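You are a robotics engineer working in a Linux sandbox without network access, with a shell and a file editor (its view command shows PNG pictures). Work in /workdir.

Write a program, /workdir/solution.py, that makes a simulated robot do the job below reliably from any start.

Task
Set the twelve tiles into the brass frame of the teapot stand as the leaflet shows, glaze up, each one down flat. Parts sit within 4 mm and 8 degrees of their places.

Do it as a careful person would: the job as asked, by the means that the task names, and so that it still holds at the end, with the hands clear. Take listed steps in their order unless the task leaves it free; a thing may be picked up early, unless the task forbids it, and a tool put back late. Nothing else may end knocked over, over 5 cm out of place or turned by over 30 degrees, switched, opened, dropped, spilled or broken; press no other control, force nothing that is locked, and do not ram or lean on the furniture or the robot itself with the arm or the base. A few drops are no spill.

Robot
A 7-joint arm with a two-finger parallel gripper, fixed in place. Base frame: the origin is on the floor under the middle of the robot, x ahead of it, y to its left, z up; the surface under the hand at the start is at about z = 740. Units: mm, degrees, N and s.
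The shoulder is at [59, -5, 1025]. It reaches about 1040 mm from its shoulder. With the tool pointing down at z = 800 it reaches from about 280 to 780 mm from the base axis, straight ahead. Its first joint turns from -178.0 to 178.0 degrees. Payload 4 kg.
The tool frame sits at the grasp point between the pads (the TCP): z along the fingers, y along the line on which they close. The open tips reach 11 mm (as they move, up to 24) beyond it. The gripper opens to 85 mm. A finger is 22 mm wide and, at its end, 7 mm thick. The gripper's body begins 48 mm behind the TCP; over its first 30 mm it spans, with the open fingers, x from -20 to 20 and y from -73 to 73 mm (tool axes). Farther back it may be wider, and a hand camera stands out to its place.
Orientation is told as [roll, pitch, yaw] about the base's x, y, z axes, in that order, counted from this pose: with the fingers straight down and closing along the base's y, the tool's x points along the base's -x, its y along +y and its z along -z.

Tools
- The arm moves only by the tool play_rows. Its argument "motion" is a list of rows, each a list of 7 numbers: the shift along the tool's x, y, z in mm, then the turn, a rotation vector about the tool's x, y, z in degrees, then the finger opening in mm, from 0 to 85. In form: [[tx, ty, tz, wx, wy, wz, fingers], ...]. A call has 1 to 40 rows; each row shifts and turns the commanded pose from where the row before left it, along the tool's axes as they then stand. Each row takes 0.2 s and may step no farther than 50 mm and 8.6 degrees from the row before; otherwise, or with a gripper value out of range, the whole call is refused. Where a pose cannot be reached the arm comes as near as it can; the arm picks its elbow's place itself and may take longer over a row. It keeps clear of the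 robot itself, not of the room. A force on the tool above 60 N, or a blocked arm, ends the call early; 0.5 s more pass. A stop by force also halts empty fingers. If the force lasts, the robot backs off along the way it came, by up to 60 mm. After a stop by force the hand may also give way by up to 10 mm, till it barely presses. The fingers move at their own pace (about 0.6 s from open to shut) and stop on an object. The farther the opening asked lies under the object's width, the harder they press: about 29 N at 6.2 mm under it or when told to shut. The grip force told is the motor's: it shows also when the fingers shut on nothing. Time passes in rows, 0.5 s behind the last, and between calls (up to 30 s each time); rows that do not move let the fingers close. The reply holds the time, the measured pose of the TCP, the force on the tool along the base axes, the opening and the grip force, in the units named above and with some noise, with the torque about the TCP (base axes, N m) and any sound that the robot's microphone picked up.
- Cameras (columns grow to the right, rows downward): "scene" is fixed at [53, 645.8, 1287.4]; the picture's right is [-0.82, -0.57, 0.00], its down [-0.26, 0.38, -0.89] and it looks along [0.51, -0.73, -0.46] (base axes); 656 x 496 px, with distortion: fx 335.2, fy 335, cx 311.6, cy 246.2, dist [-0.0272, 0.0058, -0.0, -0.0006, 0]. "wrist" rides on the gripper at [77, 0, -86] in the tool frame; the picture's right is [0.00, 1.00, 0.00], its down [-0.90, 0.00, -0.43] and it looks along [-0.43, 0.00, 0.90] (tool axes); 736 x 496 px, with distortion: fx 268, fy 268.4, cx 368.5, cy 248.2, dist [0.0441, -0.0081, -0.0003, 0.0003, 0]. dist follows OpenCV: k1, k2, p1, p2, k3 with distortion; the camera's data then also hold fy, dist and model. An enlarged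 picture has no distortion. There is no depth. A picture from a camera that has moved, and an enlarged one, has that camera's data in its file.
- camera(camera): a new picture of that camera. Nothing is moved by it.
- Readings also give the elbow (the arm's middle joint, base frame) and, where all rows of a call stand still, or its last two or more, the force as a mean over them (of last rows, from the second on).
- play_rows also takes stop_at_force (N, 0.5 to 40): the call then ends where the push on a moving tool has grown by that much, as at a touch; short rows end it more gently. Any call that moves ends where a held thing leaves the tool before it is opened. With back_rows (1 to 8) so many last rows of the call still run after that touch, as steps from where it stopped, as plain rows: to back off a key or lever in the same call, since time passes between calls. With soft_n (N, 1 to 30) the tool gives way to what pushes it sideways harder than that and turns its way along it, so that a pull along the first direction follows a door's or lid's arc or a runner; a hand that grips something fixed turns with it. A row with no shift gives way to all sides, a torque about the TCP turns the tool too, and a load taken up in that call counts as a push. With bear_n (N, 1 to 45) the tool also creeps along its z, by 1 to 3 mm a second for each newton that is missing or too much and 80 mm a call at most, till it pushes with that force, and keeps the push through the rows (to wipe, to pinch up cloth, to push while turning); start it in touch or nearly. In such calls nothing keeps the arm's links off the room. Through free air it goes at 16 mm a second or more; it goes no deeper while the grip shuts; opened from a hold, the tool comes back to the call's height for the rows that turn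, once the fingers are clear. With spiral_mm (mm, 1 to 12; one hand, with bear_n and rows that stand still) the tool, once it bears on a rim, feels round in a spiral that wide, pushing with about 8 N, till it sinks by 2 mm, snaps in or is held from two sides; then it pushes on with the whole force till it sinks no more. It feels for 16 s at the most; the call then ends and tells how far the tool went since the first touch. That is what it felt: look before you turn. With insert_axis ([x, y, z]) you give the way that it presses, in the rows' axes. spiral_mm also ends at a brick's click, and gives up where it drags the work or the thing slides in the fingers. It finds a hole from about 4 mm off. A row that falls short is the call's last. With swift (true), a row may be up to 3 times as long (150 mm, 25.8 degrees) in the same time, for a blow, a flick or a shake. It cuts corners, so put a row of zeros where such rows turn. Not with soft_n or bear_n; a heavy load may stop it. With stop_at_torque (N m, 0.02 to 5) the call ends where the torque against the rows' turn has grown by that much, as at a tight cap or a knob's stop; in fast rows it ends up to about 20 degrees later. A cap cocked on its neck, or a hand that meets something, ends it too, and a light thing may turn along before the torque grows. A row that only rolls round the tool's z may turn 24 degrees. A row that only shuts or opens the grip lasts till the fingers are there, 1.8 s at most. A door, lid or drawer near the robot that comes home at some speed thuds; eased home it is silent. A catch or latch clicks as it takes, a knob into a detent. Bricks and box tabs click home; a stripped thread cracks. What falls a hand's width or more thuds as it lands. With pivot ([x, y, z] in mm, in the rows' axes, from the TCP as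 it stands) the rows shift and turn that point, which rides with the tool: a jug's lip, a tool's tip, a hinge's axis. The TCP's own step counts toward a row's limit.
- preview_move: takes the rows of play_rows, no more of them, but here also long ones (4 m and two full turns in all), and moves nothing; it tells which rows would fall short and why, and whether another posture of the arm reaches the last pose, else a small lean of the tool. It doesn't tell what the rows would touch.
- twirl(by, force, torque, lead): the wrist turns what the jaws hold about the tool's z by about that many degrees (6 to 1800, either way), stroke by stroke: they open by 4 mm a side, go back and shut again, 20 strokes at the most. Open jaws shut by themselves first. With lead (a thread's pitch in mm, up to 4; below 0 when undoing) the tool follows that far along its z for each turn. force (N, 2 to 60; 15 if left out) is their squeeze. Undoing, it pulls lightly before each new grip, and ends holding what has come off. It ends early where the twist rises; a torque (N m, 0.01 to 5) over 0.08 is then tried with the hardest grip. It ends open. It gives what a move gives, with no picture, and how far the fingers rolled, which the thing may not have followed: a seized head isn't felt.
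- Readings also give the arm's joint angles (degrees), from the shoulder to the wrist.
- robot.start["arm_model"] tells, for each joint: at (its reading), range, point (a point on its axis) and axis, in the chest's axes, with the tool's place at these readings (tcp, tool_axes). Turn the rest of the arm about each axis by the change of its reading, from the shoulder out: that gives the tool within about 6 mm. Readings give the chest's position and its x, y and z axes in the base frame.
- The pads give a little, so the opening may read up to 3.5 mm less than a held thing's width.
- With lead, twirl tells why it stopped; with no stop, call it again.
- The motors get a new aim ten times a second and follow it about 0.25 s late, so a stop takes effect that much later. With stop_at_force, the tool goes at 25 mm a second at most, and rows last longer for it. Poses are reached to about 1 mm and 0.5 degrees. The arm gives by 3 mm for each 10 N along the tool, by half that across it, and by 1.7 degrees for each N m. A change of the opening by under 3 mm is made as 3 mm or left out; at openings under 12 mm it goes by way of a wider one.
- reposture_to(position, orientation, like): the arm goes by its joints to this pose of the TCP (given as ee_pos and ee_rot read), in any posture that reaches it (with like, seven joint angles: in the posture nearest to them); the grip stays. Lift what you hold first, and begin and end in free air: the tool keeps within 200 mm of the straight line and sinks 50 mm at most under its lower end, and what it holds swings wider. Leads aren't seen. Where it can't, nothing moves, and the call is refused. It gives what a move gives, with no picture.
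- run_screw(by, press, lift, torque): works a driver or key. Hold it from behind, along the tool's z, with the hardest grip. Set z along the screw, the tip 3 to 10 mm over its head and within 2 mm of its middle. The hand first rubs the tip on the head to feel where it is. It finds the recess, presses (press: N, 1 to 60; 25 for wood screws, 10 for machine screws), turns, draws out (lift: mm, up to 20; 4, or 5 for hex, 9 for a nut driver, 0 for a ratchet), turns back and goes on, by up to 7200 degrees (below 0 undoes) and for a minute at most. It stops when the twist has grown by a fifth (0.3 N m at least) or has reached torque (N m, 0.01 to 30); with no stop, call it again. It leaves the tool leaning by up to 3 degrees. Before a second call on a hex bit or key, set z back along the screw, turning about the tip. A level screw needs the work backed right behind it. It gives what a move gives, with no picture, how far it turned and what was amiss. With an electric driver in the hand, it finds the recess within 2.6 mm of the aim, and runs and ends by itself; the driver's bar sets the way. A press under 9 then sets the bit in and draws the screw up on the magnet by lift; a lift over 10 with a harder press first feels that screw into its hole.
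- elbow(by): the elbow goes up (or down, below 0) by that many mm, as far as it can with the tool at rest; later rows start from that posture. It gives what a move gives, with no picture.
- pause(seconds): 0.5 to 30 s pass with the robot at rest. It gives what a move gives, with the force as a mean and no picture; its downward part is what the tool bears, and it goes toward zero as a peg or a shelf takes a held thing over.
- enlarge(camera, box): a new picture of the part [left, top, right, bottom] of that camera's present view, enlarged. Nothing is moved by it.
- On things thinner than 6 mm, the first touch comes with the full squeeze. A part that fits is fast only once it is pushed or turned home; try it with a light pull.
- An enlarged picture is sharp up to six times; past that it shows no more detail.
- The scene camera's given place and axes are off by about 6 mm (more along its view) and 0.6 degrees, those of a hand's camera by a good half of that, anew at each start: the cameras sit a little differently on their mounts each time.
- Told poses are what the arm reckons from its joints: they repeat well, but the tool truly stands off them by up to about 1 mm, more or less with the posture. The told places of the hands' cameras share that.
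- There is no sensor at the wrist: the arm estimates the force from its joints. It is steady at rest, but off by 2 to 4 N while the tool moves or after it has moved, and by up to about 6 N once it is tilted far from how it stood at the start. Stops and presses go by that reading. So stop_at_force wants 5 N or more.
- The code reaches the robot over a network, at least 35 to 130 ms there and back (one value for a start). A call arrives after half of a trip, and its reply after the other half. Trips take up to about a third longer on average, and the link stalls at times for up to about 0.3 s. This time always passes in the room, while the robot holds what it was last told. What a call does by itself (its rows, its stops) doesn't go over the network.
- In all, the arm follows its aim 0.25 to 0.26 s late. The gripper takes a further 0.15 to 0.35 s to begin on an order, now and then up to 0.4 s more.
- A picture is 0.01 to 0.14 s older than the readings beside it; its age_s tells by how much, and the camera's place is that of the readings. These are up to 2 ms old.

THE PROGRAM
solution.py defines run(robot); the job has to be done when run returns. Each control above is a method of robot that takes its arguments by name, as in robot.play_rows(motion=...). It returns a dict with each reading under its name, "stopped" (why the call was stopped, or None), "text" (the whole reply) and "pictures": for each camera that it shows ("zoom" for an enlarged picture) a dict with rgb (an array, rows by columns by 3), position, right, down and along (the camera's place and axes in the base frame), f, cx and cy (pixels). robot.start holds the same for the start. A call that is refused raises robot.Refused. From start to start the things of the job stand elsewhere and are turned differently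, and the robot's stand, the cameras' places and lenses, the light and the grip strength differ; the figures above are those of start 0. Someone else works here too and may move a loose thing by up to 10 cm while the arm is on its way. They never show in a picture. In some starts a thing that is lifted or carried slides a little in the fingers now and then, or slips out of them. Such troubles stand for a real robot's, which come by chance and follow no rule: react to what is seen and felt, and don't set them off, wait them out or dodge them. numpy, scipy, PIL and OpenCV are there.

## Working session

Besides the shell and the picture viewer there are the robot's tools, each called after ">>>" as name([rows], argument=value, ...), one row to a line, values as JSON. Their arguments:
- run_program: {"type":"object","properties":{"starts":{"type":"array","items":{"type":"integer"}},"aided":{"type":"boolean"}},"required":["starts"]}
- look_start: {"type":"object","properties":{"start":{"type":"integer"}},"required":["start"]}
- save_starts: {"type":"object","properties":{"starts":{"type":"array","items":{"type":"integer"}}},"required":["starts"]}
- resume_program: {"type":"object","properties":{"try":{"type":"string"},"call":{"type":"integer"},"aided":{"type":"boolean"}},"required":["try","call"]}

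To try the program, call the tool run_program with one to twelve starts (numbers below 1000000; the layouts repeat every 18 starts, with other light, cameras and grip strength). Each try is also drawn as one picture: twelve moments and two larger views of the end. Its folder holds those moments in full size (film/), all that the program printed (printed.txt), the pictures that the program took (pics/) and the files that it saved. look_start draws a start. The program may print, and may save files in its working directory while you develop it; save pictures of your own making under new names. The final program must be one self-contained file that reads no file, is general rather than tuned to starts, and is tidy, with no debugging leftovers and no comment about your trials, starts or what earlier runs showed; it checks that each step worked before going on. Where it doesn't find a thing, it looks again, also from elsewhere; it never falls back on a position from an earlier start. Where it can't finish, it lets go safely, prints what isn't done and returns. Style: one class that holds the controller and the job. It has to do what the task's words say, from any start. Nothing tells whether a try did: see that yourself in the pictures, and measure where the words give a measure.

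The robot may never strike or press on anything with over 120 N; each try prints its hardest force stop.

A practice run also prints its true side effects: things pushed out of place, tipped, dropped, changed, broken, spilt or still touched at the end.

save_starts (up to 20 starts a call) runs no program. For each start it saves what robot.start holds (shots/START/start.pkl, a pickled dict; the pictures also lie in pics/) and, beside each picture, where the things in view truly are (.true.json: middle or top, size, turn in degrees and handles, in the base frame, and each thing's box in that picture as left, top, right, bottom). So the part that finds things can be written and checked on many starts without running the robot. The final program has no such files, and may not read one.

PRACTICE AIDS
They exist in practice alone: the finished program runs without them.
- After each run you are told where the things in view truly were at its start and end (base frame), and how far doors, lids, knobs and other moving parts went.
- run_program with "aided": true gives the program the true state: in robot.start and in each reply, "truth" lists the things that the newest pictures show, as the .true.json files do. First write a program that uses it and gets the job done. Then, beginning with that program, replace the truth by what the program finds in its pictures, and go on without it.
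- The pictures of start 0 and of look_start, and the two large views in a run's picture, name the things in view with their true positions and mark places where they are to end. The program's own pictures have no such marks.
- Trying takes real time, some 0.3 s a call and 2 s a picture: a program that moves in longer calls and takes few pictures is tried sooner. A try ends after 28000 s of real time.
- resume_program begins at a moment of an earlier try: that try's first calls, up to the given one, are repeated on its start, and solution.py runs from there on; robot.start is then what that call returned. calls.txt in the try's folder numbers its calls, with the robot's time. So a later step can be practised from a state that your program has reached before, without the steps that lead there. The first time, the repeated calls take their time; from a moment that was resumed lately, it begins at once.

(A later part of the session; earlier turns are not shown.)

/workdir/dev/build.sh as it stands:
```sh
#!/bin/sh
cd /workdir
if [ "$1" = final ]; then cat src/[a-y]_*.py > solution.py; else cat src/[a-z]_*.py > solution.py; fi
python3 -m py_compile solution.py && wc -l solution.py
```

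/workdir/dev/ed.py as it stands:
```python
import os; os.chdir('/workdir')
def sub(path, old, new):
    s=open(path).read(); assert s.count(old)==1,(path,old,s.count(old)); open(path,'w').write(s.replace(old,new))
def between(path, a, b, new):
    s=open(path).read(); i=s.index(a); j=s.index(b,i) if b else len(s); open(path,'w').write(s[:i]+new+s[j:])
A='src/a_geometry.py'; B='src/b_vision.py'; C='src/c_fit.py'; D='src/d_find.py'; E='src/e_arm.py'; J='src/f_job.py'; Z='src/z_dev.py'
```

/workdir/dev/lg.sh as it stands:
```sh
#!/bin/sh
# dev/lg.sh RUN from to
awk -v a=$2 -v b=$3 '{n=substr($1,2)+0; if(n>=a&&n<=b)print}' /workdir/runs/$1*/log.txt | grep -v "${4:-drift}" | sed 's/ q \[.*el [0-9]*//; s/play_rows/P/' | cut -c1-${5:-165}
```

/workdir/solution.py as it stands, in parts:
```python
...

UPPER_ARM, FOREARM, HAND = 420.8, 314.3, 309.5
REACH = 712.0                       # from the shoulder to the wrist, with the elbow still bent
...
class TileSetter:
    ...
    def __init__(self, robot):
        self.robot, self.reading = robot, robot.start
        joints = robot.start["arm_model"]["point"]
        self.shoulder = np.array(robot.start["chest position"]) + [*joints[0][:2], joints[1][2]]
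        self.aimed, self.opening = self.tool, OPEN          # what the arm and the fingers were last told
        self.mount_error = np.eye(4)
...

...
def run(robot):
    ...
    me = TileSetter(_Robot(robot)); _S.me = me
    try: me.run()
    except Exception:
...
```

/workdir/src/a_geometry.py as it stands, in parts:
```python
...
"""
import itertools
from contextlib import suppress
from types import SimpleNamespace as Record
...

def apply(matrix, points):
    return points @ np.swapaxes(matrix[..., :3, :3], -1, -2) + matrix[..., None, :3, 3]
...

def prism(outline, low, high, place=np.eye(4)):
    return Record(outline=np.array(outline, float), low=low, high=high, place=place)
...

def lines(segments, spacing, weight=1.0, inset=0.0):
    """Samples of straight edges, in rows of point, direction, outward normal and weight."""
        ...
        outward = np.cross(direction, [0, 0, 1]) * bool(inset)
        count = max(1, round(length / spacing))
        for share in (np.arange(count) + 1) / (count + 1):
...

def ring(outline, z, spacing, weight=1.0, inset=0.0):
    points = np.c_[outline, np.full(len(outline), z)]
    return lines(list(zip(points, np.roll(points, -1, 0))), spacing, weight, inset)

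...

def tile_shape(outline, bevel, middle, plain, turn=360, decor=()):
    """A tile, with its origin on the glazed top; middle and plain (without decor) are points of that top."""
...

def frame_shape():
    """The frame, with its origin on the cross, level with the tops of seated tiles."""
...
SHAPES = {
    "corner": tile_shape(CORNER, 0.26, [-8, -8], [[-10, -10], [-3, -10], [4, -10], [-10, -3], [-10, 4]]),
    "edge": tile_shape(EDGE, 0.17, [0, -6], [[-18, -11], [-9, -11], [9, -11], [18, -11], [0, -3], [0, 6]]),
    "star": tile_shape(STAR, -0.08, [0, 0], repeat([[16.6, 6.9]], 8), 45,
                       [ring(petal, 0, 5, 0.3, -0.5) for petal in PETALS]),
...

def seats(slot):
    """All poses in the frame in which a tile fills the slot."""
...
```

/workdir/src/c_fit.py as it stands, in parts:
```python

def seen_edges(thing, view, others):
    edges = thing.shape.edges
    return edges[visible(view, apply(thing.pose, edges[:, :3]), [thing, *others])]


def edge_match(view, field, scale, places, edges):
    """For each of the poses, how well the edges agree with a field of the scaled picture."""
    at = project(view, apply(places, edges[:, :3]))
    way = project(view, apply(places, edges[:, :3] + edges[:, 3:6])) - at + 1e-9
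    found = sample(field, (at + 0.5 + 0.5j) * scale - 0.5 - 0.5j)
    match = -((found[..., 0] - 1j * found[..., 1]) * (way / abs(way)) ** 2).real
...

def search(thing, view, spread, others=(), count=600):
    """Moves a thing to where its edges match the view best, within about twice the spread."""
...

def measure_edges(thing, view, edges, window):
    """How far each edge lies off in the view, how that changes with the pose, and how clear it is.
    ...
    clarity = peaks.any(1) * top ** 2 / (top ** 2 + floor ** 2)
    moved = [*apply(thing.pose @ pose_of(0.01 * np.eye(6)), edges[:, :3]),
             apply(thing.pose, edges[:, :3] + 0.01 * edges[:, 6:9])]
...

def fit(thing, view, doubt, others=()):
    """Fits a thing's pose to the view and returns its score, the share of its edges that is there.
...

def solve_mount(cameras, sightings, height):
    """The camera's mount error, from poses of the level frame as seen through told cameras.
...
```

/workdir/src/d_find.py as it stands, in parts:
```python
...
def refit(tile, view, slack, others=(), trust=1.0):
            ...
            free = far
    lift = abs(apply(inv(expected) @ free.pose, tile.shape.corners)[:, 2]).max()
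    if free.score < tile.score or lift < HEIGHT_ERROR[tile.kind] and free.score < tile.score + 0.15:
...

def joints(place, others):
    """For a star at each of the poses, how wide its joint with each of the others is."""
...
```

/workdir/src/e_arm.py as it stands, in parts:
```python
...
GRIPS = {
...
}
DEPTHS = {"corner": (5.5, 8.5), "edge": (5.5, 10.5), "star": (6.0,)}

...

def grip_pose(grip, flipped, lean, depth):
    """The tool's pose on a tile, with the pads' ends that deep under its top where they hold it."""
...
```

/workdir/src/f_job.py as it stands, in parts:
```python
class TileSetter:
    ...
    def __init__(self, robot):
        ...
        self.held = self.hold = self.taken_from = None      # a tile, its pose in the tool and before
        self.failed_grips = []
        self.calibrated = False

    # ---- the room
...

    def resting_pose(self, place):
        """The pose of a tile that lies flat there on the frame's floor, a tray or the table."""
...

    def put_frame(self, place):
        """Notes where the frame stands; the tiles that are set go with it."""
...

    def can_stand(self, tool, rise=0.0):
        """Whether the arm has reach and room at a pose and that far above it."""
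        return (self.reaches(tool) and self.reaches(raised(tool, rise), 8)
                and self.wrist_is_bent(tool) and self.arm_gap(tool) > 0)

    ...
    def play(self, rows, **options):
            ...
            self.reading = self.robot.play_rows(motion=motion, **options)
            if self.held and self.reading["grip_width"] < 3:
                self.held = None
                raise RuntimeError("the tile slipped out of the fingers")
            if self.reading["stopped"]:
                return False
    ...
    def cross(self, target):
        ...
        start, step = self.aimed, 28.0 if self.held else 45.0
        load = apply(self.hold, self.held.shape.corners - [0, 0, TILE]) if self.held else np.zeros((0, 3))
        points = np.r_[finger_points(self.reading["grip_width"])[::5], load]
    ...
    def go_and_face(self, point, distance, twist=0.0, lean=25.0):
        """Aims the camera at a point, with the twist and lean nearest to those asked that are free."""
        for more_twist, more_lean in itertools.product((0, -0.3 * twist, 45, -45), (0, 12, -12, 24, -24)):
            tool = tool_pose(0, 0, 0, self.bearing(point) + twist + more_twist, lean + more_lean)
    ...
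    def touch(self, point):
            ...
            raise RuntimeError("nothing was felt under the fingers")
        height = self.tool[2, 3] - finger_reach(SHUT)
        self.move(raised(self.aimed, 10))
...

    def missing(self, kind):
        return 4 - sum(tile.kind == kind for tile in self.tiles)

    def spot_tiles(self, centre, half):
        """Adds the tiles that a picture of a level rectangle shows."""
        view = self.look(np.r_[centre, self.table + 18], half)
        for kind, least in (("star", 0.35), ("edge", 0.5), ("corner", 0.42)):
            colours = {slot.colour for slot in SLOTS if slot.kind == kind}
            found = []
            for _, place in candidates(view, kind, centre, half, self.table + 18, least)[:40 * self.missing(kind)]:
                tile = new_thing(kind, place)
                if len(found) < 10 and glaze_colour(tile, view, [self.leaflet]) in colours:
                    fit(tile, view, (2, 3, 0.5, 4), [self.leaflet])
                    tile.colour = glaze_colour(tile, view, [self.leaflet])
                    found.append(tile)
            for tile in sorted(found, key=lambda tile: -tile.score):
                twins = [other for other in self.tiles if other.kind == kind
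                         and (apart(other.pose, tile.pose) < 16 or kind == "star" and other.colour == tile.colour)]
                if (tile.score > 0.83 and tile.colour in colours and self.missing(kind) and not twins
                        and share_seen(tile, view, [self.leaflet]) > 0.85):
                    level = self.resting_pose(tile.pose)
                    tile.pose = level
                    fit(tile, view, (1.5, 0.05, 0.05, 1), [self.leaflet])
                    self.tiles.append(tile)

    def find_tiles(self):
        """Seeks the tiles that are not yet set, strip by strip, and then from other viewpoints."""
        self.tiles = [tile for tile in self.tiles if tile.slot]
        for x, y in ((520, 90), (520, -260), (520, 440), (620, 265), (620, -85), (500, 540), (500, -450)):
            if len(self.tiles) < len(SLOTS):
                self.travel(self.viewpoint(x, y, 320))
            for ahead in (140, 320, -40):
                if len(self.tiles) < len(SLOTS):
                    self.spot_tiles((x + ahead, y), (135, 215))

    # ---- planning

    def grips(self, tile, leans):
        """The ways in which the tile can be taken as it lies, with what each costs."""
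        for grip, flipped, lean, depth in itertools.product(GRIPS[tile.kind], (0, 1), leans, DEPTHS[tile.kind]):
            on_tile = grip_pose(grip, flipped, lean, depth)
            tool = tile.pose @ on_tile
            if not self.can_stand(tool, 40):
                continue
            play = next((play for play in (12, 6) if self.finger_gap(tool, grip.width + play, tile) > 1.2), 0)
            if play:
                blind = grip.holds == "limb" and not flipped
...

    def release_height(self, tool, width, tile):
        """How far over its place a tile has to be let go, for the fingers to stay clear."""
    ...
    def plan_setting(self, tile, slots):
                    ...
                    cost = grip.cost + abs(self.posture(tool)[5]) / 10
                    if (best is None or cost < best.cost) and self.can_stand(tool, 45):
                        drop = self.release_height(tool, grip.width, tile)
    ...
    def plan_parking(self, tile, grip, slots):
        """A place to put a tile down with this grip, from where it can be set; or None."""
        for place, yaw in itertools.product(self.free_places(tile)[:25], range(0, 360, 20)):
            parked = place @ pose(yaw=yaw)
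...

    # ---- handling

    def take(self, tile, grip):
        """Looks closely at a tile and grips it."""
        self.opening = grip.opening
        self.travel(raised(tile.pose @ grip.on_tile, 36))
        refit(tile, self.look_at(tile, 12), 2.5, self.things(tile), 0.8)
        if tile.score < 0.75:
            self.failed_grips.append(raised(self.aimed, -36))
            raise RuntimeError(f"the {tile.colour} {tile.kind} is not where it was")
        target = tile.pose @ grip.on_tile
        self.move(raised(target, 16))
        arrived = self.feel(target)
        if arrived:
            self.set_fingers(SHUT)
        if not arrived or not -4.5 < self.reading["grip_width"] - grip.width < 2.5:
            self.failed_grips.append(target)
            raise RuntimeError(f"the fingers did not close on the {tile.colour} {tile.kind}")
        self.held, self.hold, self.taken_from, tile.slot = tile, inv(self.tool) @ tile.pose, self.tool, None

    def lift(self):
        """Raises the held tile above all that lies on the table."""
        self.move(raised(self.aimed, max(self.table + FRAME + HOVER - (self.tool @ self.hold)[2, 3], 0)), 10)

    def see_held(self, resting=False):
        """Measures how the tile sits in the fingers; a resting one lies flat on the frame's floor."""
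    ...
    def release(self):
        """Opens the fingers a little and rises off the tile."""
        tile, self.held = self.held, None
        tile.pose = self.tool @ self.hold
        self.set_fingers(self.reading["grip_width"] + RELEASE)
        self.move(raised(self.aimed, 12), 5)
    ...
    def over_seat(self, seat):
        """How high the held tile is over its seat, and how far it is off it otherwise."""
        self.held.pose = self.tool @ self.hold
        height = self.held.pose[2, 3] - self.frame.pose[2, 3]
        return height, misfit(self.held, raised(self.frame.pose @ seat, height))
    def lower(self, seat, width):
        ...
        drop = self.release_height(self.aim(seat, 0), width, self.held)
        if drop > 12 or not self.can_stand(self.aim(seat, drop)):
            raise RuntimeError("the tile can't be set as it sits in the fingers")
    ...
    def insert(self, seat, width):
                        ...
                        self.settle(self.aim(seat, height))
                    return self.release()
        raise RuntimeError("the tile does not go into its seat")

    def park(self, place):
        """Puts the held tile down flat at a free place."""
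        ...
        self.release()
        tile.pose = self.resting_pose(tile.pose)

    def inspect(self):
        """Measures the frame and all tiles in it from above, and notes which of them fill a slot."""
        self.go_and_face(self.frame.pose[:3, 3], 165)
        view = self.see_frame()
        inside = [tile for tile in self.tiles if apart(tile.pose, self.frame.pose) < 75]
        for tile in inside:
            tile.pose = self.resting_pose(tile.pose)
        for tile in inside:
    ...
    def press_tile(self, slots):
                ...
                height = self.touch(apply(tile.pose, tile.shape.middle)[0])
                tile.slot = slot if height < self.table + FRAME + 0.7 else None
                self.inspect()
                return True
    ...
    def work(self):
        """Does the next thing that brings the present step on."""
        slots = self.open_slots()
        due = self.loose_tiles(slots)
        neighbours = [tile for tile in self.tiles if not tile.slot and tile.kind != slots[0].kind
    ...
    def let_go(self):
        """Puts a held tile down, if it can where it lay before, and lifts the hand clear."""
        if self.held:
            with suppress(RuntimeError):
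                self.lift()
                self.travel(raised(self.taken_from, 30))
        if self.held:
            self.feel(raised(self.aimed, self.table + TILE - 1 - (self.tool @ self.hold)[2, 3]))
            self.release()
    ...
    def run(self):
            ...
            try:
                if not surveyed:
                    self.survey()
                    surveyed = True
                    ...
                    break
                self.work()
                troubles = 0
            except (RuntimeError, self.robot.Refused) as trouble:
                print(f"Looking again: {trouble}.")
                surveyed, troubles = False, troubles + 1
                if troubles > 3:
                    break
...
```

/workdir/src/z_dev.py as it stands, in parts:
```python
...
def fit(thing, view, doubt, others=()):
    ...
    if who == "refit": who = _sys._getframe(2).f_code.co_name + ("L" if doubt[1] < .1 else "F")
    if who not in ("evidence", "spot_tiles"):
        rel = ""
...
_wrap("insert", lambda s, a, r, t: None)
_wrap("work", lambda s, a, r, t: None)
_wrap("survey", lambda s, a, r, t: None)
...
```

```bash
cd /workdir && cp -r src /tmp/src_014 && cat > /tmp/e3.py <<'E'
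from ed import *
import re
# ---- geometry
sub(A, "def apply(matrix", '''def shifted(place, steps):
    """A pose after shifts and turns about its own origin, both along the base axes."""
    origin = pose(*place[:3, 3])
    return origin @ pose_of(steps) @ inv(origin) @ place


def apply(matrix''')
sub(A, "def prism(outline", '''def shrunk(outline, by):
    side = np.roll(outline, -1, 0) - outline
    inward = side[:, ::-1] * [-1, 1] / norm(side, axis=1, keepdims=True)
    before = np.roll(inward, 1, 0)
    return outline + by * (inward + before) / (1 + (inward * before).sum(1, keepdims=True))


def prism(outline''')
between(A, "def tile_shape(", "def frame_shape", '''def tile_shape(outline, bevel, sides, middle, plain, turn=360, decor=()):
    """A tile, with its origin on the glazed top; middle and plain (without decor) are points of that top.

    sides: the directions that point up when it stands on a side.
    """
    base = shrunk(outline, 1.0)
    ridges = lines([[[*point, -1], [*point, -GLAZE + 1]] for point in outline], 4, 0.3)
    edges = [ring(outline, 0, 2, inset=bevel), ring(outline, -GLAZE, 3, 0.3), ring(base, -TILE, 3, 0), ridges, *decor]
    tile = shape([prism(base, -TILE, -GLAZE), prism(outline, -GLAZE, 0)], edges, turn)
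    tile.plain, tile.corners, tile.middle = map(on_top, (plain, outline, [middle]))
    tile.sides, tile.body = sides, np.r_[tile.corners, tile.corners - TILE * UP]
    return tile


''')
sub(A, "tile_shape(CORNER, 0.26, [-8, -8], [", "tile_shape(CORNER, 0.26, (0, 90, 225), [-8, -8],\n                         [")
sub(A, "tile_shape(EDGE, 0.17, [0, -6], [", "tile_shape(EDGE, 0.17, (90, 225, 315), [0, -6],\n                       [")
sub(A, "tile_shape(STAR, -0.08, [0, 0],", "tile_shape(STAR, -0.08, (22.5,), [0, 0],")
sub(A, "def seats(slot):", '''def stands(tile):
    return tilt_of(tile.pose) > 50


def upward(tile):
    """The direction in a standing tile's outline that points up."""
    return np.degrees(np.arctan2(tile.pose[2, 1], tile.pose[2, 0]))


def summit(outline, direction):
    """The corner of a shape that lies farthest in a direction."""
    return outline.corners[np.argmax(outline.corners @ pose(yaw=direction)[:3, 0])]


def tipped(outline, side, angle):
    """The pose of a tile that is tipped up from where it lay flat, so that this side rises."""
    hinge = pose(*summit(outline, side + 180) - TILE * UP, side)
    return hinge @ pose(pitch=-angle) @ inv(hinge)


def seats(slot):''')
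# ---- fitting in base axes, to one view or more
between(C, "def seen_edges", "def edge_match", '''def seen_edges(thing, view, others):
    """The edges that count and are not hidden. Of a tile on its side, all count alike."""
    edges = thing.shape.edges.copy()
    if stands(thing):
        edges[:, 9] = 1
    edges = edges[edges[:, 9] > 0]
    return edges[visible(view, apply(thing.pose, edges[:, :3]), [thing, *others])]


''')
between(C, "def search(", "def measure_edges", '''def matcher(view, point):
    """A function that gives edge_match for poses near a point, with the edges blurred by so many mm."""
    density = pixels_per_mm(view, point)
    scale = min(1.0, 3 / density)
    field = edge_field(cv2.resize(view.image, None, fx=scale, fy=scale, interpolation=cv2.INTER_AREA), 0.7)

    @functools.cache
    def blurred(blur):
        width = max(0.5, blur * density * scale)
        return cv2.GaussianBlur(field, (0, 0), width) * np.float32(max(1, width / 1.5))

    return lambda places, edges, blur: edge_match(view, blurred(blur), scale, places, edges) if len(edges) else 0


def search(thing, views, spread, others, count=600):
    """Moves a thing to where its edges match the views best, within about twice the spread."""
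    matchers = [matcher(view, thing.pose[:3, 3]) for view in views]
    seen = [seen_edges(thing, view, others) for view in views]
    chance = np.random.default_rng(0)
    mean, covariance = np.zeros(6), np.diag(spread ** 2)
    for blur in np.geomspace(max(0.4, 0.35 * spread[0]), 0.3 * thing.shape.grain, 7):
        steps = chance.multivariate_normal(mean, covariance, count)
        places = shifted(thing.pose, steps)
        merit = sum(match(places, edges[::len(edges) // 150 + 1], blur) for match, edges in zip(matchers, seen))
        best = steps[np.argsort(0.004 * ((steps / spread) ** 2).sum(1) - merit)[:count // 20]]
        mean, covariance = best.mean(0), 1.3 * np.cov(best.T) + np.diag((0.02 * spread) ** 2)
    thing.pose = shifted(thing.pose, mean)


''')
sub(C, "apply(thing.pose @ pose_of(0.01 * np.eye(6)), edges", "apply(shifted(thing.pose, 0.01 * np.eye(6)), edges")
between(C, "def fit(", "def solve_mount", '''def fit(thing, views, doubt, others=()):
    """Fits a thing's pose to the views and returns its score, the share of its edges that is there.

    doubt: how far the pose may be off sideways, in height, in tilt and in yaw.
    """
    prior, spread = thing.pose, np.array(doubt, float)[[0, 0, 1, 2, 2, 3]]
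    origin = pose(*prior[:3, 3])
    search(thing, views, spread, others)
    seen = [seen_edges(thing, view, others) for view in views]
    thing.score = 0.0
    if any((edges[:, 9] == 1).sum() < 0.15 * (thing.shape.edges[:, 9] == 1).sum() for edges in seen):
        return thing.score
    weight = np.vstack(seen)[:, 9] ** 2
    stiffness = np.diag(1 / np.r_[spread, 0.1] ** 2)        # the seventh unknown widens the outline
    for window in (4, 2.5, 2):
        measured = [measure_edges(thing, view, edges, window) for view, edges in zip(views, seen)]
        off, change, clarity = map(np.concatenate, zip(*measured))
        drift = np.r_[step_of(inv(origin) @ thing.pose @ inv(prior) @ origin), 0]
        step = np.zeros(7)
        for softness in (window, 2, 1, 1):
            pull = change.T * weight * clarity / (1 + ((off - change @ step) / softness) ** 2)
            step = np.linalg.solve(pull @ change + stiffness, pull @ off - stiffness @ drift)
        thing.pose = shifted(thing.pose, step[:6])
    thing.score = np.average(clarity * np.exp(-0.5 * ((off - change @ step) / 1.5) ** 2), weights=weight)
    return thing.score


''')
sub(A, "import itertools\n", "import functools\nimport itertools\n")
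for p in (D, J):
    s = open(p).read(); s = re.sub(r"(?<!re)fit\((\w+), view, ", r"fit(\1, [view], ", s); open(p, "w").write(s)
sub(D, "lift = abs(apply(inv(expected) @ free.pose, tile.shape.corners)[:, 2]).max()", "lift = abs(apply(free.pose - expected, tile.shape.corners)[:, 2]).max()")
sub(D, "def joints(", '''def find_fallen(views, kind, spots, others):
    """The tile that fits best near the spots, lying on its base, perhaps tilted, or on a side.

    spots: points on the surfaces there, a few mm apart.
    """
    outline, centre = SHAPES[kind], spots.mean(0)
    matchers = [matcher(view, centre) for view in views]
    rests = [pose(z=TILE + 3)] + [pose(z=TILE) @ tipped(outline, side, 90) for side in outline.sides]
    shifts = np.zeros((len(spots), 4, 4))
    shifts[:, :3, 3] = spots - centre
    guesses = []
    for rest, yaw in itertools.product(rests, range(0, 360, 10)):
        tile = new_thing(kind, pose(*centre, yaw) @ pose(*-apply(rest, outline.body).mean(0)[:2]) @ rest)
        seen = [seen_edges(tile, Record(**vars(view) | {"hand": None}), []) for view in views]
        match = sum(match(tile.pose + shifts, edges[::len(edges) // 40 + 1], 1.0)
                    for match, edges in zip(matchers, seen))
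        guesses += [(match[i], tile.pose + shifts[i]) for i in np.argsort(-match)[:3]]
    tried = []
    for _, place in sorted(guesses, key=lambda guess: -guess[0]):
        if len(tried) < 16 and all(misfit(other, place) > 6 for other in tried):
            tried.append(new_thing(kind, place))
    for tile in tried:
        fit(tile, views, (2.5, 3, 10, 6), others)
        fit(tile, views, (1, 1.5, 4, 2), others)
    return max(tried, key=lambda tile: tile.score)


def joints(''')
sub(D, '''Record(**vars(view) | {"hand": None})''', "view")
sub(Z, "def fit(thing, view, doubt, others=()):", "def fit(thing, view, doubt, others=()):")
E
PYTHONPATH=dev python3 /tmp/e3.py && grep -n "fit(" src/d_find.py src/f_job.py | cut -c1-140; n=3; dev/lg.sh 014_start14 91 135 "drift\|fit" 120 | grep -v " P " | cut -c1-100; sed -n '86,96p' runs/014_start14/calls.txt | cut -c1-120
```

```text
src/d_find.py:6:    best = max(frames, key=lambda frame: fit(frame, [view], (3, 4, 0.6, 2), others), default=None)
src/d_find.py:26:        fit(leaflet, [view], (14, 3, 0.4, 4))
src/d_find.py:27:        return (fit(leaflet, [view], (4, 3, 0.4, 1)) - 0.6) * len(seen_edges(leaflet, view, []))
src/d_find.py:51:def refit(tile, view, slack, others=(), trust=1.0):
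src/d_find.py:57:    if fit(tile, [view], (slack, 0.05, 0.05, 2.5), others) > trust:
src/d_find.py:60:    if fit(free, [view], (slack, 2.5, 3, 2.5), others) < 0.85:
src/d_find.py:61:        fit(far, [view], (4, 5, 9, 6), others)
src/d_find.py:62:        if fit(far, [view], (1, 2, 2, 1.5), others) > free.score + 0.04:
src/d_find.py:90:        if len(tried) < 16 and all(misfit(other, place) > 6 for other in tried):
src/d_find.py:93:        fit(tile, views, (2.5, 3, 10, 6), others)
src/d_find.py:94:        fit(tile, views, (1, 1.5, 4, 2), others)
src/f_job.py:229:        if fit(seen, [view], doubt, self.tiles) < 0.66:
src/f_job.py:246:                if fit(tray, [view], (3, 2, 0.3, 1.5)) > 0.8:
src/f_job.py:248:                    fit(tray, [view], (2, 0.05, 0.02, 0.5))
src/f_job.py:286:            fit(seen, [view], (3, 4, 0.7, 1.5))
src/f_job.py:313:                    fit(tile, [view], (2, 3, 0.5, 4), [self.leaflet])
src/f_job.py:323:                    fit(tile, [view], (1.5, 0.05, 0.05, 1), [self.leaflet])
src/f_job.py:415:        refit(tile, self.look_at(tile, 12), 2.5, self.things(tile), 0.8)
src/f_job.py:437:        refit(tile, self.look_at(tile, 10), 1.5, trust=0.85 if resting else 1)
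src/f_job.py:459:        return height, misfit(self.held, raised(self.frame.pose @ seat, height))
src/f_job.py:512:            flat = refit(tile, view, 1.5, self.things(tile), 0.75 if tile.slot else 0.92)
[95 165s] reposture_to 0  [400.1, 90.2, 1120.2] [0.1, 25.2, -179.9] w 84.7 f [-0.5, -3.7, -0.7]   3.
[103 185s] FURNITURE [('frame', '(621.66 102.88 764.22 y75.0 t0.0)'), ('leaflet', '(378.60 72.25 744
[131 237s] TILES 11 [('yellow', '(579.71 -96.18 759.22 y6.3 t0.0)', 0.96), ('blue', '(571.64 -201.11
[133 243s] CHECK 2 c-0.1+0.1/0.98 c+0.2-0.4/0.94 J 3.3 3.3 1.5 1.5
[135 247s] elbow 0  [798.0, 371.0, 855.6] [0.0, 25.0, -138.2] w 52.8 f [-0.8, -1.2, 1.1]   0.6
86 151.2 s play_rows
87 153.2 s play_rows
88 154.8 s play_rows
89 156.4 s play_rows
90 158.1 s play_rows
91 159.7 s play_rows
92 161.1 s play_rows
93 164.2 s play_rows
94 165.2 s play_rows
95 169.9 s reposture_to
96 171.1 s play_rows
```

```bash
cd /workdir && cat > /tmp/e4.py <<'E'
from ed import *
sub(A, "tile_shape(STAR, -0.08, (22.5,), [0, 0], repeat([[16.6, 6.9]], 8), 45,\n                       [ring(", "tile_shape(STAR, -0.08, np.arange(22.5, 360, 45), [0, 0],\n                       repeat([[16.6, 6.9]], 8), 45, [ring(")
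between(A, "def upward(tile)", "def summit", '''def upward(tile):
    """The side of a standing tile that points up."""
    return max(tile.shape.sides, key=lambda side: (tile.pose @ pose(yaw=side))[2, 0])


def body(tile):
    return apply(tile.pose, tile.shape.body)


def spacing(tile, other):
    """How far the middles of two tiles are apart as seen from above, however they lie."""
    return norm((body(tile) - body(other).mean(0)).mean(0)[:2])


''')
sub(A, "def lines(segments, spacing,", "def lines(segments, pitch,"); sub(A, "length / spacing", "length / pitch")
sub(A, "def ring(outline, z, spacing,", "def ring(outline, z, pitch,"); sub(A, "0))), spacing, weight", "0))), pitch, weight")
between(D, "def find_fallen(", "def joints(", '''def find_fallen(views, kind, spots, others):
    """The tiles near the spots that fit two views, however they lie but glaze down.

    spots: points on the surfaces there, a few mm apart. The first view is from above.
    """
    outline, centre = SHAPES[kind], spots.mean(0)
    match = matcher(views[0], centre)
    rests = [pose(z=TILE + 5)] + [pose(z=TILE) @ tipped(outline, side, 90) for side in outline.sides[:3]]
    shifts = np.zeros((len(spots), 4, 4))
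    shifts[:, :3, 3] = spots - centre
    guesses = []
    for rest, yaw in itertools.product(rests, range(0, 360, 10)):
        place = pose(*centre, yaw) @ pose(*-apply(rest, outline.body).mean(0)[:2]) @ rest
        edges = seen_edges(new_thing(kind, place), views[0], [])
        scores = np.zeros(len(spots)) + match(place + shifts, edges[::len(edges) // 50 + 1], 1.0)
        guesses += [(scores[i], new_thing(kind, place + shifts[i])) for i in np.argsort(-scores)[:6]]
    groups = []
    for _, guess in sorted(guesses, key=lambda guess: -guess[0]):
        group = next((group for group in groups if spacing(group[0], guess) < 18), None)
        if group is None:
            groups.append([guess])
        elif len(group) < 8 and all(misfit(other, guess.pose) > 7 for other in group):
            group.append(guess)
    for tile in sum(groups[:6], []):
        fit(tile, views[:1], (2.5, 1, 8, 6), others)
        fit(tile, views, (1.5, 5, 10, 3), others)
        fit(tile, views, (0.8, 1.5, 4, 2), others)
    best = (max(group, key=lambda tile: tile.score) for group in groups[:6])
    return sorted((tile for tile in best if tile.score > 0.7), key=lambda tile: -tile.score)


''')
sub(E, '''DEPTHS = {"corner": (5.5, 8.5),''', '''DEPTHS = {"corner": (5.5, 8.5, 11.5),''')
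sub(E, "def grip_pose(", '''def face_grip(tile):
    """The grip on the glaze and the base of a standing tile."""
    side = upward(tile)
    at = pose(*summit(tile.shape, side) - TILE / 2 * UP, side + 90, roll=90)
    return Record(at=at, width=TILE, holds="tip", cost=0)


def tipping(tile, flat, tool):
    """Tool poses in which a pad pushes a standing tile over, to lie at the flat pose."""
    side = upward(tile)
    spot = summit(tile.shape, side) - 4.5 * pose(yaw=side)[:3, 0]
    glaze = (flat @ tipped(tile.shape, side, 90))[:3, 2]
    pad = apply(tool, np.array([[0, np.sign(glaze @ tool[:3, 1]) * TIPPING / 2, finger_reach(TIPPING)]]))
    return [pose(*(apply(flat @ tipped(tile.shape, side, angle), spot[None]) - pad)[0]) @ tool
            for angle in range(90, 19, -7)]


def grip_pose(''')
sub(E, "HOVER = ", "TIPPING = 40.0                      # how far they are open to push a standing tile over\nHOVER = ")
# ---- job
sub(J, "        self.failed_grips = []\n", "        self.failed_grips = []\n        self.handled = None                                 # the kind of tile last handled, and where\n")
between(J, "    def resting_pose(self", "    def put_frame", '''    def floor_at(self, point):
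        """The height of the frame's floor, a tray's or the table, whichever lies at a point."""
        for thing, half, depth in [(self.frame, (66, 66), TILE), *((t, (112, 122), TRAY_DEPTH) for t in self.trays)]:
            if (abs((point[:2] - thing.pose[:2, 3]) @ thing.pose[:2, :2]) < half).all():
                return thing.pose[2, 3] - depth
        return self.table

    def resting_pose(self, place):
        """The pose of a tile that lies flat there."""
        return pose(*place[:2, 3], self.floor_at(place[:3, 3]) + TILE, yaw_of(place))

''')
sub(J, '''            if self.held and self.reading["grip_width"] < 3:
''', '''            if self.held:
                self.held.pose = self.tool @ self.hold
                self.handled = Record(kind=self.held.kind, point=self.tool[:2, 3])
            if self.held and self.reading["grip_width"] < 3:
''')
sub(J, "load = apply(self.hold, self.held.shape.corners - [0, 0, TILE])", "load = apply(self.hold, self.held.shape.body)")
sub(J, "itertools.product((0, -0.3 * twist, 45, -45), (0, 12, -12, 24, -24)):", "itertools.product((0, -0.3 * twist, -0.6 * twist, 45, -45),\n                                                       (0, 12, -12, 24, -24, 40)):")
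between(J, "    def missing(self", "    def spot_tiles", '''    def missing(self, kind):
        """The colours of the tiles of a kind that are not yet found."""
        wanted = Counter(slot.colour for slot in SLOTS if slot.kind == kind)
        return list((wanted - Counter(tile.colour for tile in self.tiles)).elements())

    def is_new(self, tile):
        return tile.colour in self.missing(tile.kind) and all(
            spacing(tile, other) > 14 for other in self.tiles if other.kind == tile.kind)

''')
sub(A, "from contextlib", "from collections import Counter\nfrom contextlib")
between(J, "        for kind, least in ((\"star\"", "    # ---- planning", '''        for kind, least in (("star", 0.35), ("edge", 0.5), ("corner", 0.42)):
            colours, found = self.missing(kind), []
            for _, place in candidates(view, kind, centre, half, self.table + 18, least)[:40] if colours else []:
                tile = new_thing(kind, place)
                if len(found) < 10 and glaze_colour(tile, view, [self.leaflet]) in colours:
                    fit(tile, [view], (2, 3, 0.5, 4), [self.leaflet])
                    tile.colour = glaze_colour(tile, view, [self.leaflet])
                    found.append(tile)
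            for tile in sorted(found, key=lambda tile: -tile.score):
                if tile.score > 0.83 and self.is_new(tile) and share_seen(tile, view, [self.leaflet]) > 0.85:
                    tile.pose = self.resting_pose(tile.pose)
                    fit(tile, [view], (1.5, 0.05, 0.05, 1), [self.leaflet])
                    self.tiles.append(tile)

    def spot_fallen(self, point, kinds):
        """Adds the tiles round a point that two close views show, also tilted and standing ones."""
        centre, views = np.r_[point, self.table + 12], []
        for twist, lean in ((0, 25), (-60 if self.bearing(point) < 0 else 60, 0)):
            self.go_and_face(centre, 250, twist, lean)
            views.append(self.look(centre, (90, 90)))
        grid = point + np.array(list(itertools.product(range(-75, 76, 3), repeat=2)))
        spots = np.c_[grid, [self.floor_at(spot) for spot in grid]]
        for kind in filter(self.missing, kinds):
            for tile in find_fallen(views, kind, spots, self.things()):
                colour = [*self.missing(kind), None][0]
                tile.colour = colour if stands(tile) else glaze_colour(tile, views[0], [])
                if self.is_new(tile):
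                    self.tiles.append(tile)

    def find_tiles(self):
        """Seeks the tiles that are not yet set: where one was last handled, strip by strip, then from close by."""
        self.tiles = [tile for tile in self.tiles if tile.slot]
        if self.handled:
            with suppress(RuntimeError):
                self.spot_fallen(self.handled.point, [self.handled.kind])
        for x, y in ((520, 90), (520, -260), (520, 440), (620, 265), (620, -85), (500, 540), (500, -450)):
            if len(self.tiles) < len(SLOTS):
                self.travel(self.viewpoint(x, y, 320))
            for ahead in (140, 320, -40):
                if len(self.tiles) < len(SLOTS):
                    self.spot_tiles((x + ahead, y), (135, 215))
        middle = self.handled.point if self.handled else self.frame.pose[:2, 3]
        cells = np.array(list(itertools.product((520, 650, 780), range(-400, 650, 130))))
        for cell in sorted(cells, key=lambda cell: norm(cell - middle))[:9 if self.handled else None]:
            if len(self.tiles) < len(SLOTS):
                with suppress(RuntimeError):
                    self.spot_fallen(cell, GRIPS)

''')
between(J, "        for grip, flipped, lean, depth in", "    def release_height", '''        kinds = [face_grip(tile)] if stands(tile) else GRIPS[tile.kind]
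        for grip, flipped, lean, depth in itertools.product(kinds, (0, 1), leans, DEPTHS[tile.kind]):
            on_tile = grip_pose(grip, flipped, lean, depth)
            tool = tile.pose @ on_tile
            if not self.can_stand(tool, 40):
                continue
            play = next((play for play in (12, 6) if self.finger_gap(tool, grip.width + play, tile) > 1.2), 0)
            if play:
                blind = grip.holds == "limb" and not flipped
                bite = depth - (grip.holds != "tip") * 11 * abs(np.sin(np.radians(lean)))
                failures = sum(norm(step_of(inv(failed) @ tool)) < 20 for failed in self.failed_grips)
                cost = grip.cost + abs(lean) - 2 * min(depth, 10.5) - play + abs(self.posture(tool)[5]) / 15
                yield Record(on_tile=on_tile, width=grip.width, opening=grip.width + play,
                             cost=cost + 8 * max(5.5 - bite, 0) + 40 * blind + 25 * failures)

''')
sub(J, "    def can_stand(self, tool, rise=0.0):", "    def can_stand(self, tool, rise=0.0, room=0.0):")
sub(J, "and self.wrist_is_bent(tool) and self.arm_gap(tool) > 0)", "and self.wrist_is_bent(tool) and self.arm_gap(tool) > room)")
sub(J, "cost < best.cost) and self.can_stand(tool, 45):", "cost < best.cost) and self.can_stand(tool, 45, 2):")
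sub(J, "        if drop > 12 or not self.can_stand(self.aim(seat, drop)):", "        if drop > 12 or not self.reaches(self.aim(seat, drop), 10) or self.arm_gap(self.aim(seat, drop)) < -4:")
between(J, "        for place, yaw in itertools.product(self.free_places", "    # ---- handling", '''        rest = tipped(tile.shape, upward(tile), 90 * stands(tile))
        for place, yaw in itertools.product(self.free_places(tile)[:25], range(0, 360, 20)):
            parked = place @ pose(yaw=yaw)
            tool = parked @ rest @ grip.on_tile
            if (abs(self.posture(tool)[5]) > 100 or not self.can_stand(tool, 40, 2)
                    or self.finger_gap(tool, grip.width + RELEASE, tile) < 2):
                continue
            if stands(tile) and any(self.finger_gap(t, TIPPING, tile) < 2 for t in [tool, *tipping(tile, parked, tool)]):
                continue
            before, tile.pose = tile.pose, parked
            plan = self.plan_setting(tile, slots)
            tile.pose = before
            if plan and plan.cost < 30:
                return parked
        return None

''')
between(J, "    def take(self", "    def see_held", '''    def take(self, tile, grip):
        """Looks closely at a tile and grips it."""
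        self.opening, self.taken_from = grip.opening, tile.pose @ grip.on_tile
        self.handled = Record(kind=tile.kind, point=tile.pose[:2, 3])
        self.travel(raised(self.taken_from, 36))
        refit(tile, self.look_at(tile, 12), 2.5, self.things(tile), 0.6 if stands(tile) else 0.8)
        if tile.score < (0.6 if stands(tile) else 0.75):
            raise RuntimeError(f"the {tile.colour} {tile.kind} is not where it was")
        self.taken_from = tile.pose @ grip.on_tile
        self.move(raised(self.taken_from, 16))
        if not self.feel(self.taken_from):
            raise RuntimeError(f"the fingers touched something at the {tile.colour} {tile.kind}")
        tile.slot = None
        self.set_fingers(SHUT)
        if not -4.5 < self.reading["grip_width"] - grip.width < 2.5:
            raise RuntimeError(f"the fingers did not close on the {tile.colour} {tile.kind}")
        self.held, self.hold = tile, inv(self.tool) @ tile.pose

    def lift(self):
        """Raises the held tile above all that lies on the table."""
        self.move(raised(self.aimed, max(self.table + FRAME + HOVER - TILE - body(self.held)[:, 2].min(), 0)), 10)

''')
sub(J, '''        tile, self.held = self.held, None
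        tile.pose = self.tool @ self.hold
''', '''        self.held = None
''')
sub(J, '''        self.held.pose = self.tool @ self.hold
        height =''', '''        height =''')
between(J, "    def park(self", "    def inspect", '''    def put_down(self, place):
        """Lowers the held tile onto a free place."""
        self.lift()
        self.travel(raised(place, 28) @ inv(self.hold))
        if not stands(self.held):
            self.see_held()
        self.move(raised(place, 8) @ inv(self.hold))
        self.feel(raised(place, -2.5) @ inv(self.hold))

    def park(self, place):
        """Leaves the held tile lying flat at a free place; one that stands is tipped over there."""
        tile = self.held
        if stands(tile):
            self.put_down(place @ tipped(tile.shape, upward(tile), 90))
            self.held = None
            self.set_fingers(TIPPING)
            self.follow(tipping(tile, place, self.aimed), stop_at_force=7)
            self.move(raised(self.aimed, 40))
            self.opening = OPEN
            self.find_tiles()
        else:
            self.put_down(place)
            self.release()
            tile.pose = self.resting_pose(tile.pose)

''')
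sub(J, "        inside = [tile for tile in self.tiles if apart(tile.pose, self.frame.pose) < 75]\n", "        inside = [tile for tile in self.tiles if apart(tile.pose, self.frame.pose) < 75\n                  and misfit(tile, self.resting_pose(tile.pose)) < (10 if tile is fresh else 5)]\n")
sub(J, "    def inspect(self):\n        \"\"\"Measures the frame and all tiles in it from above, and notes which of them fill a slot.\"\"\"", "    def inspect(self):\n        \"\"\"Measures the frame and the tiles on its floor from above, and notes which of them fill a slot.\"\"\"")
sub(J, " < (10 if tile is fresh else 5)]", " < 4]")
sub(J, '''        self.held = None
        self.set_fingers(self.reading["grip_width"] + RELEASE)
''', '''        self.held.pose, self.held = self.resting_pose(self.held.pose), None
        self.set_fingers(self.reading["grip_width"] + RELEASE)
''')
sub(J, '''            self.release()
            tile.pose = self.resting_pose(tile.pose)
''', '''            self.release()
''')
sub(J, '''                tile.slot = slot if height < self.table + FRAME + 0.7 else None
''', '''                tile.pose = self.resting_pose(tile.pose)
                tile.slot = slot if height < self.table + FRAME + 0.7 else None
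''')
sub(J, "self.table + TILE - 1 - (self.tool @ self.hold)[2, 3]))", "self.table - 1 - body(self.held)[:, 2].min()))")
sub(J, '''            try:
                if not surveyed:''', '''            try:
                if not surveyed:''')
sub(J, '''                self.work()
                troubles = 0
''', '''                self.work()
                self.taken_from, troubles = None, 0
''')
sub(J, '''                surveyed, troubles = False, troubles + 1
''', '''                if surveyed and self.taken_from is not None:
                    self.failed_grips.append(self.taken_from)
                surveyed, troubles = False, troubles + 1
''')
sub(J, "                self.taken_from, troubles = None, 0\n", "                troubles = 0\n")
sub(J, '''        slots = self.open_slots()
        due =''', '''        slots, self.taken_from = self.open_slots(), None
        due =''')
sub(Z, '''    if who not in ("evidence", "spot_tiles"):''', '''    if who not in ("evidence", "spot_tiles", "find_fallen", "<lambda>"):''')
sub(Z, '''_wrap("work",''', '''_ff = find_fallen
def find_fallen(views, kind, spots, others):
    t = _time.time(); _pickle.dump((kind, spots), open(f"ff{_S.n:03d}{kind}.pkl", "wb")); r = _ff(views, kind, spots, others)
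    log("FALLEN", kind, [(_p(x.pose), round(float(x.score), 2)) for x in r], f"{_time.time()-t:.0f}s"); return r
_wrap("work",''')
E
PYTHONPATH=dev python3 /tmp/e4.py && dev/build.sh && export OMP_NUM_THREADS=1 OPENBLAS_NUM_THREADS=1 && python3 dev/t8.py
```

```text
1499 solution.py
0 c c c c e e e e s s s s 4s
1 c c cw8l5c8 c e e e e s s s s 3s
2 c c cw8l10c13 cw8l35c135P c e e e e s s s s 4s
3 c c cw8l10c13 cw8l35c37P c e e e e s s s s 4s
4 c c c cw8l15c22 e e e e s s s s 3s
5 c c cw8l10c13 cw40l40c11P c e e e e s s s s 4s
6 c cw8l5c8 c cw8l20c19P c e e e e s s s s 4s
7 c c cw8l10c13 cw40l55c29P c e e e e s s s s 4s
8 c c c c e e e e s s s s 4s
9 c c cw8l15c53P c cP c e e e e s s s s 5s
10 c c cw8l10c13 cw40l45c16P c e e e ew17l10c26 s s s s 4s
11 c c cP c cP c e e e e s s s s 4s
12 c c c c e e e e s s s s 3s
13 c c cw8l10c13 cw40l30c8P c e e e e s s s s 4s
14 c cw8l5c8 cw8l20c21 cP c e e e e s s s s 4s
15 c cw8l0c10 cw8l5c8 cw8l15c17 e e e e s s s s 3s
16 c c cw8l5c8 c e e e e s s s s 3s
17 c c c c e e e e s s s s 4s
```

```bash
cd /workdir && python3 - <<'E'
import pickle,numpy as np
for s in range(0,18,3):
    st=pickle.load(open(f'shots/{s}/start.pkl','rb')); j=st['arm_model']['point']; print(s,st['chest position'],j[0],j[1],st['ee_pos'],st['joint angles'][0])
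E
```

```text
0 [0.1, -0.1, 1024.8] [60.0, 0.0, -128.4] [59.2, -5.3, 0.0] [491.4, -230.5, 985.6] -8.7
3 [0.3, 0.1, 1024.8] [60.0, 0.0, -128.4] [58.0, -5.0, 0.0] [437.9, 142.2, 1073.9] -22.3
6 [-0.2, 0.0, 1024.8] [60.0, 0.0, -128.4] [59.2, -5.3, 0.0] [483.0, -249.3, 1026.4] -9.1
9 [0.2, 0.2, 1024.9] [60.0, 0.0, -128.4] [62.4, -4.8, 0.0] [463.2, 284.0, 1019.0] 26.7
12 [-0.1, -0.0, 1025.0] [60.0, 0.0, -128.4] [56.8, -4.3, 0.0] [544.3, 6.2, 1012.5] -36.6
15 [0.1, -0.1, 1024.8] [60.0, 0.0, -128.4] [64.6, 2.7, 0.0] [456.3, -55.0, 1044.1] 120.2
```

```bash
cd /workdir && cat > /tmp/e5.py <<'E'
from ed import *
between(J, '        joints = robot.start["arm_model"]', "        self.aimed, self.opening", '        self.shoulder = robot.start["chest position"] + SHOULDER\n')
sub(E, "UPPER_ARM, FOREARM", "SHOULDER = np.array([60.0, 0, 0])   # as seen from the chest\nUPPER_ARM, FOREARM")
sub(Z, '''    try: me.run()''', '''    if "STOP_AFTER" in globals():
        _i = me.inspect
        def insp():
            _i()
            if sum(bool(t.slot) for t in me.tiles) >= STOP_AFTER: raise SystemExit
        me.inspect = insp
    try: me.run()
    except SystemExit: print("dev stop")''')
E
PYTHONPATH=dev python3 /tmp/e5.py && dev/build.sh && echo "STOP_AFTER = 4" >> solution.py; grep -n "TROUBLE" runs/012_start9/log.txt runs/012_start10/log.txt | head -3 | cut -c1-130; grep -m1 -n TROUBLE runs/012_start10/log.txt | cut -c1-130; grep -n "reposture\|enlarge" runs/012_start10/calls.txt | sed -n '28,36p' | tr '\n' ' '
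```

```text
1506 solution.py
runs/012_start9/log.txt:242:[118 195s] TROUBLE in take the fingers did not close on the tile
runs/012_start9/log.txt:288:[149 253s] TROUBLE in find_tiles the arm fell short of its aim
runs/012_start9/log.txt:326:[177 305s] TROUBLE in find_tiles the arm fell short of its aim
152:[79 135s] TROUBLE in take the fingers did not close on the tile
76:76 130.7 s enlarge 83:83 141.9 s enlarge 85:85 147.2 s enlarge 86:86 149.0 s enlarge 87:87 149.9 s enlarge 89:89 153.9 s enlarge 90:90 155.8 s enlarge 91:91 156.8 s enlarge 93:93 162.6 s enlarge 
```

>>> resume_program(try="014_start14", call=96, aided=true)

```text
start 14: the program ran to its end; ended at 524 s after 173 calls; force stops 0; side effects: none; picture: runs/015_start14/film.png
truly, at the start (base frame, mm): brass tile frame middle [623.0, 104.0, 752.0], turned 75.0 degrees; black corner tile middle [831.0, -154.0, 747.0], turned -144.0 degrees; teal edge tile middle [650.0, -205.0, 751.0], turned 74.0 degrees; blue star tile middle [571.0, -201.0, 751.0], turned 77.0 degrees; black corner tile middle [730.0, 305.0, 751.0], turned 87.0 degrees; teal edge tile middle [663.0, 305.0, 751.0], turned 78.0 degrees; white star tile middle [584.0, 302.0, 751.0], turned 80.0 degrees; black corner tile middle [723.0, -108.0, 751.0], turned 92.0 degrees; teal edge tile middle [659.0, -105.0, 751.0], turned 93.0 degrees; yellow star tile middle [581.0, -96.0, 751.0], turned 96.0 degrees; black corner tile middle [803.0, 374.0, 747.0], turned -3.0 degrees; teal edge tile middle [663.0, 407.0, 751.0], turned 91.0 degrees; red star tile middle [584.0, 408.0, 751.0], turned 82.0 degrees; grey tile tray middle [642.0, -154.0, 745.0], turned 85.0 degrees
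truly, at the end (base frame, mm): brass tile frame middle [623.0, 104.0, 752.0], turned 75.0 degrees; black corner tile middle [771.0, -89.0, 743.0], turned 175.0 degrees; blue star tile middle [571.0, -201.0, 751.0], turned 77.0 degrees; black corner tile middle [658.0, 46.0, 756.0], turned 75.0 degrees; teal edge tile middle [663.0, 305.0, 751.0], turned 78.0 degrees; white star tile middle [584.0, 302.0, 751.0], turned 80.0 degrees; black corner tile middle [681.0, 137.0, 756.0], turned 165.0 degrees; teal edge tile middle [659.0, -105.0, 751.0], turned 93.0 degrees; yellow star tile middle [581.0, -96.0, 751.0], turned 96.0 degrees; black corner tile middle [566.0, 70.0, 756.0], turned -15.0 degrees; teal edge tile middle [663.0, 407.0, 751.0], turned 91.0 degrees; red star tile middle [584.0, 408.0, 751.0], turned 82.0 degrees; tile leaflet middle [378.0, 72.0, 873.0], turned 88.0 degrees; grey tile tray middle [642.0, -154.0, 745.0], turned 85.0 degrees; brown tile tray middle [650.0, 355.0, 745.0], turned 90.0 degrees
Looking again: no corner tile can be taken.
Looking again: no corner tile can be taken.
Looking again: no corner tile can be taken.
Looking again: no corner tile can be taken.
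Not set: black corner, teal edge, teal edge, teal edge, teal edge, red star, yellow star, white star, blue star.
calls 173 robot 524s real 595s
```

```bash
cd /workdir && grep -h "FALLEN\|TILES\|TOOK\|TROUBLE\|PARKED\|CHECK" runs/015_start14/log.txt | cut -c1-230 | head -24; grep -m1 TILES runs/015_start14/log.txt | cut -c1-900
```

```text
[64 283s] FALLEN corner [('(681.66 136.19 763.92 y165.1 t1.2)', 0.92), ('(657.29 44.65 764.39 y75.5 t1.3)', 0.89), ('(659.03 151.36 743.78 y168.4 t61.6)', 0.72), ('(703.75 92.70 729.78 y-93.4 t77.3)', 0.72)] 20s
[64 283s] TILES 12 [('yellow', '(580.03 -96.25 759.12 y6.4 t0.0)', 0.96), ('black', '(680.78 137.11 764.12 y164.9 t0.0)', 0.93), ('black', '(656.62 44.88 764.12 y75.3 t0.0)', 0.92), ('blue', '(570.93 -201.58 759.11 y32.2 t0.0)', 0
[66 306s] CHECK 2 c-0.1+0.2/0.98 c+0.1-0.4/0.95 c!+8.3+25.7/0.72 J 3.3 3.3 1.5 1.6
[73 317s] TOOK black (802.42 373.10 755.12 y-3.1 t0.0) grip 40.4 cost -3 lean 25 hold [-2.68 -0.17 14.62]
[81 330s] PARKED (633.14 353.94 759.12 y-90.1 t0.0)
[86 336s] TOOK black (634.38 354.52 759.12 y-90.2 t0.0) grip 40.4 cost -18 lean 0 hold [ 0.06 -0.35 16.78]
[100 354s] CHECK 3 c-0.1+0.1/0.97 c+0.1-0.4/0.95 c+0.3-0.3/0.94 c!+8.5+25.4/0.72 J 1.5 3.3 1.6 1.6
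[100 354s] TROUBLE in work no corner tile can be taken
[112 373s] FALLEN corner [('(551.47 131.65 744.29 y-104.2 t83.0)', 0.95), ('(565.43 69.80 763.79 y-14.9 t0.8)', 0.94), ('(621.56 39.01 734.67 y-17.1 t93.4)', 0.76), ('(606.22 28.76 751.47 y-6.5 t84.4)', 0.71), ('(570.38 37.18 737.
[122 406s] TILES 12 [('black', '(551.47 131.65 744.29 y-104.2 t83.0)', 0.95), ('yellow', '(580.23 -96.41 759.12 y6.4 t0.0)', 0.96), ('blue', '(571.14 -201.58 759.11 y32.1 t0.0)', 0.92), ('teal', '(650.01 -205.84 759.12 y73.6 t0.0)
[124 410s] CHECK 3 c-0.1+0.2/0.98 c+0.1-0.4/0.96 c+0.2-0.3/0.93 J 1.5 3.3 1.5 1.6
[124 410s] TROUBLE in work no corner tile can be taken
[136 430s] FALLEN corner [('(565.57 69.69 764.48 y-14.8 t1.0)', 0.92), ('(648.56 17.28 746.77 y-15.7 t83.4)', 0.8), ('(579.01 34.95 739.53 y171.0 t83.7)', 0.78), ('(608.33 27.09 739.39 y173.6 t83.6)', 0.78), ('(558.98 113.52 748.9
[146 462s] TILES 12 [('black', '(648.56 17.28 746.77 y-15.7 t83.4)', 0.8), ('yellow', '(580.06 -96.41 759.12 y6.5 t0.0)', 0.96), ('blue', '(571.16 -201.28 759.11 y32.2 t0.0)', 0.92), ('teal', '(650.08 -205.53 759.12 y73.6 t0.0)', 
[148 467s] CHECK 3 c-0.1+0.2/0.98 c+0.1-0.4/0.95 c+0.2-0.3/0.93 J 1.5 3.3 1.5 1.6
[148 467s] TROUBLE in work no corner tile can be taken
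[160 487s] FALLEN corner [('(565.48 69.70 763.43 y-14.9 t0.6)', 0.94), ('(556.94 149.06 749.88 y-93.1 t83.2)', 0.91), ('(548.87 124.37 738.35 y81.3 t83.2)', 0.89), ('(609.72 26.69 738.20 y171.9 t84.0)', 0.74), ('(649.18 33.32 754.
[170 518s] TILES 12 [('black', '(556.94 149.06 749.88 y-93.1 t83.2)', 0.91), ('yellow', '(580.18 -96.55 759.12 y6.4 t0.0)', 0.97), ('teal', '(658.48 -106.06 759.12 y93.2 t0.0)', 0.98), ('blue', '(571.00 -201.67 759.11 y32.2 t0.0)'
[172 522s] CHECK 3 c-0.1+0.2/0.97 c+0.2-0.4/0.95 c+0.2-0.3/0.93 J 1.5 3.3 1.5 1.5
[172 522s] TROUBLE in work no corner tile can be taken
[64 283s] TILES 12 [('yellow', '(580.03 -96.25 759.12 y6.4 t0.0)', 0.96), ('black', '(680.78 137.11 764.12 y164.9 t0.0)', 0.93), ('black', '(656.62 44.88 764.12 y75.3 t0.0)', 0.92), ('blue', '(570.93 -201.58 759.11 y32.2 t0.0)', 0.92), ('teal', '(649.84 -205.82 759.11 y73.6 t0.0)', 0.97), ('teal', '(658.99 -105.43 759.12 y93.1 t0.0)', 0.97), ('white', '(584.04 300.41 759.12 y35.3 t0.0)', 0.96), ('red', '(584.06 406.51 759.11 y37.1 t0.0)', 0.96), ('teal', '(663.05 303.62 759.12 y77.9 t0.0)', 0.97), ('teal', '(662.72 406.19 759.12 y91.0 t0.0)', 0.96), ('black', '(802.23 373.03 755.12 y-3.1 t0.0)', 0.93), ('black', '(659.03 151.36 743.78 y168.4 t61.6)', 0.72)]
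```

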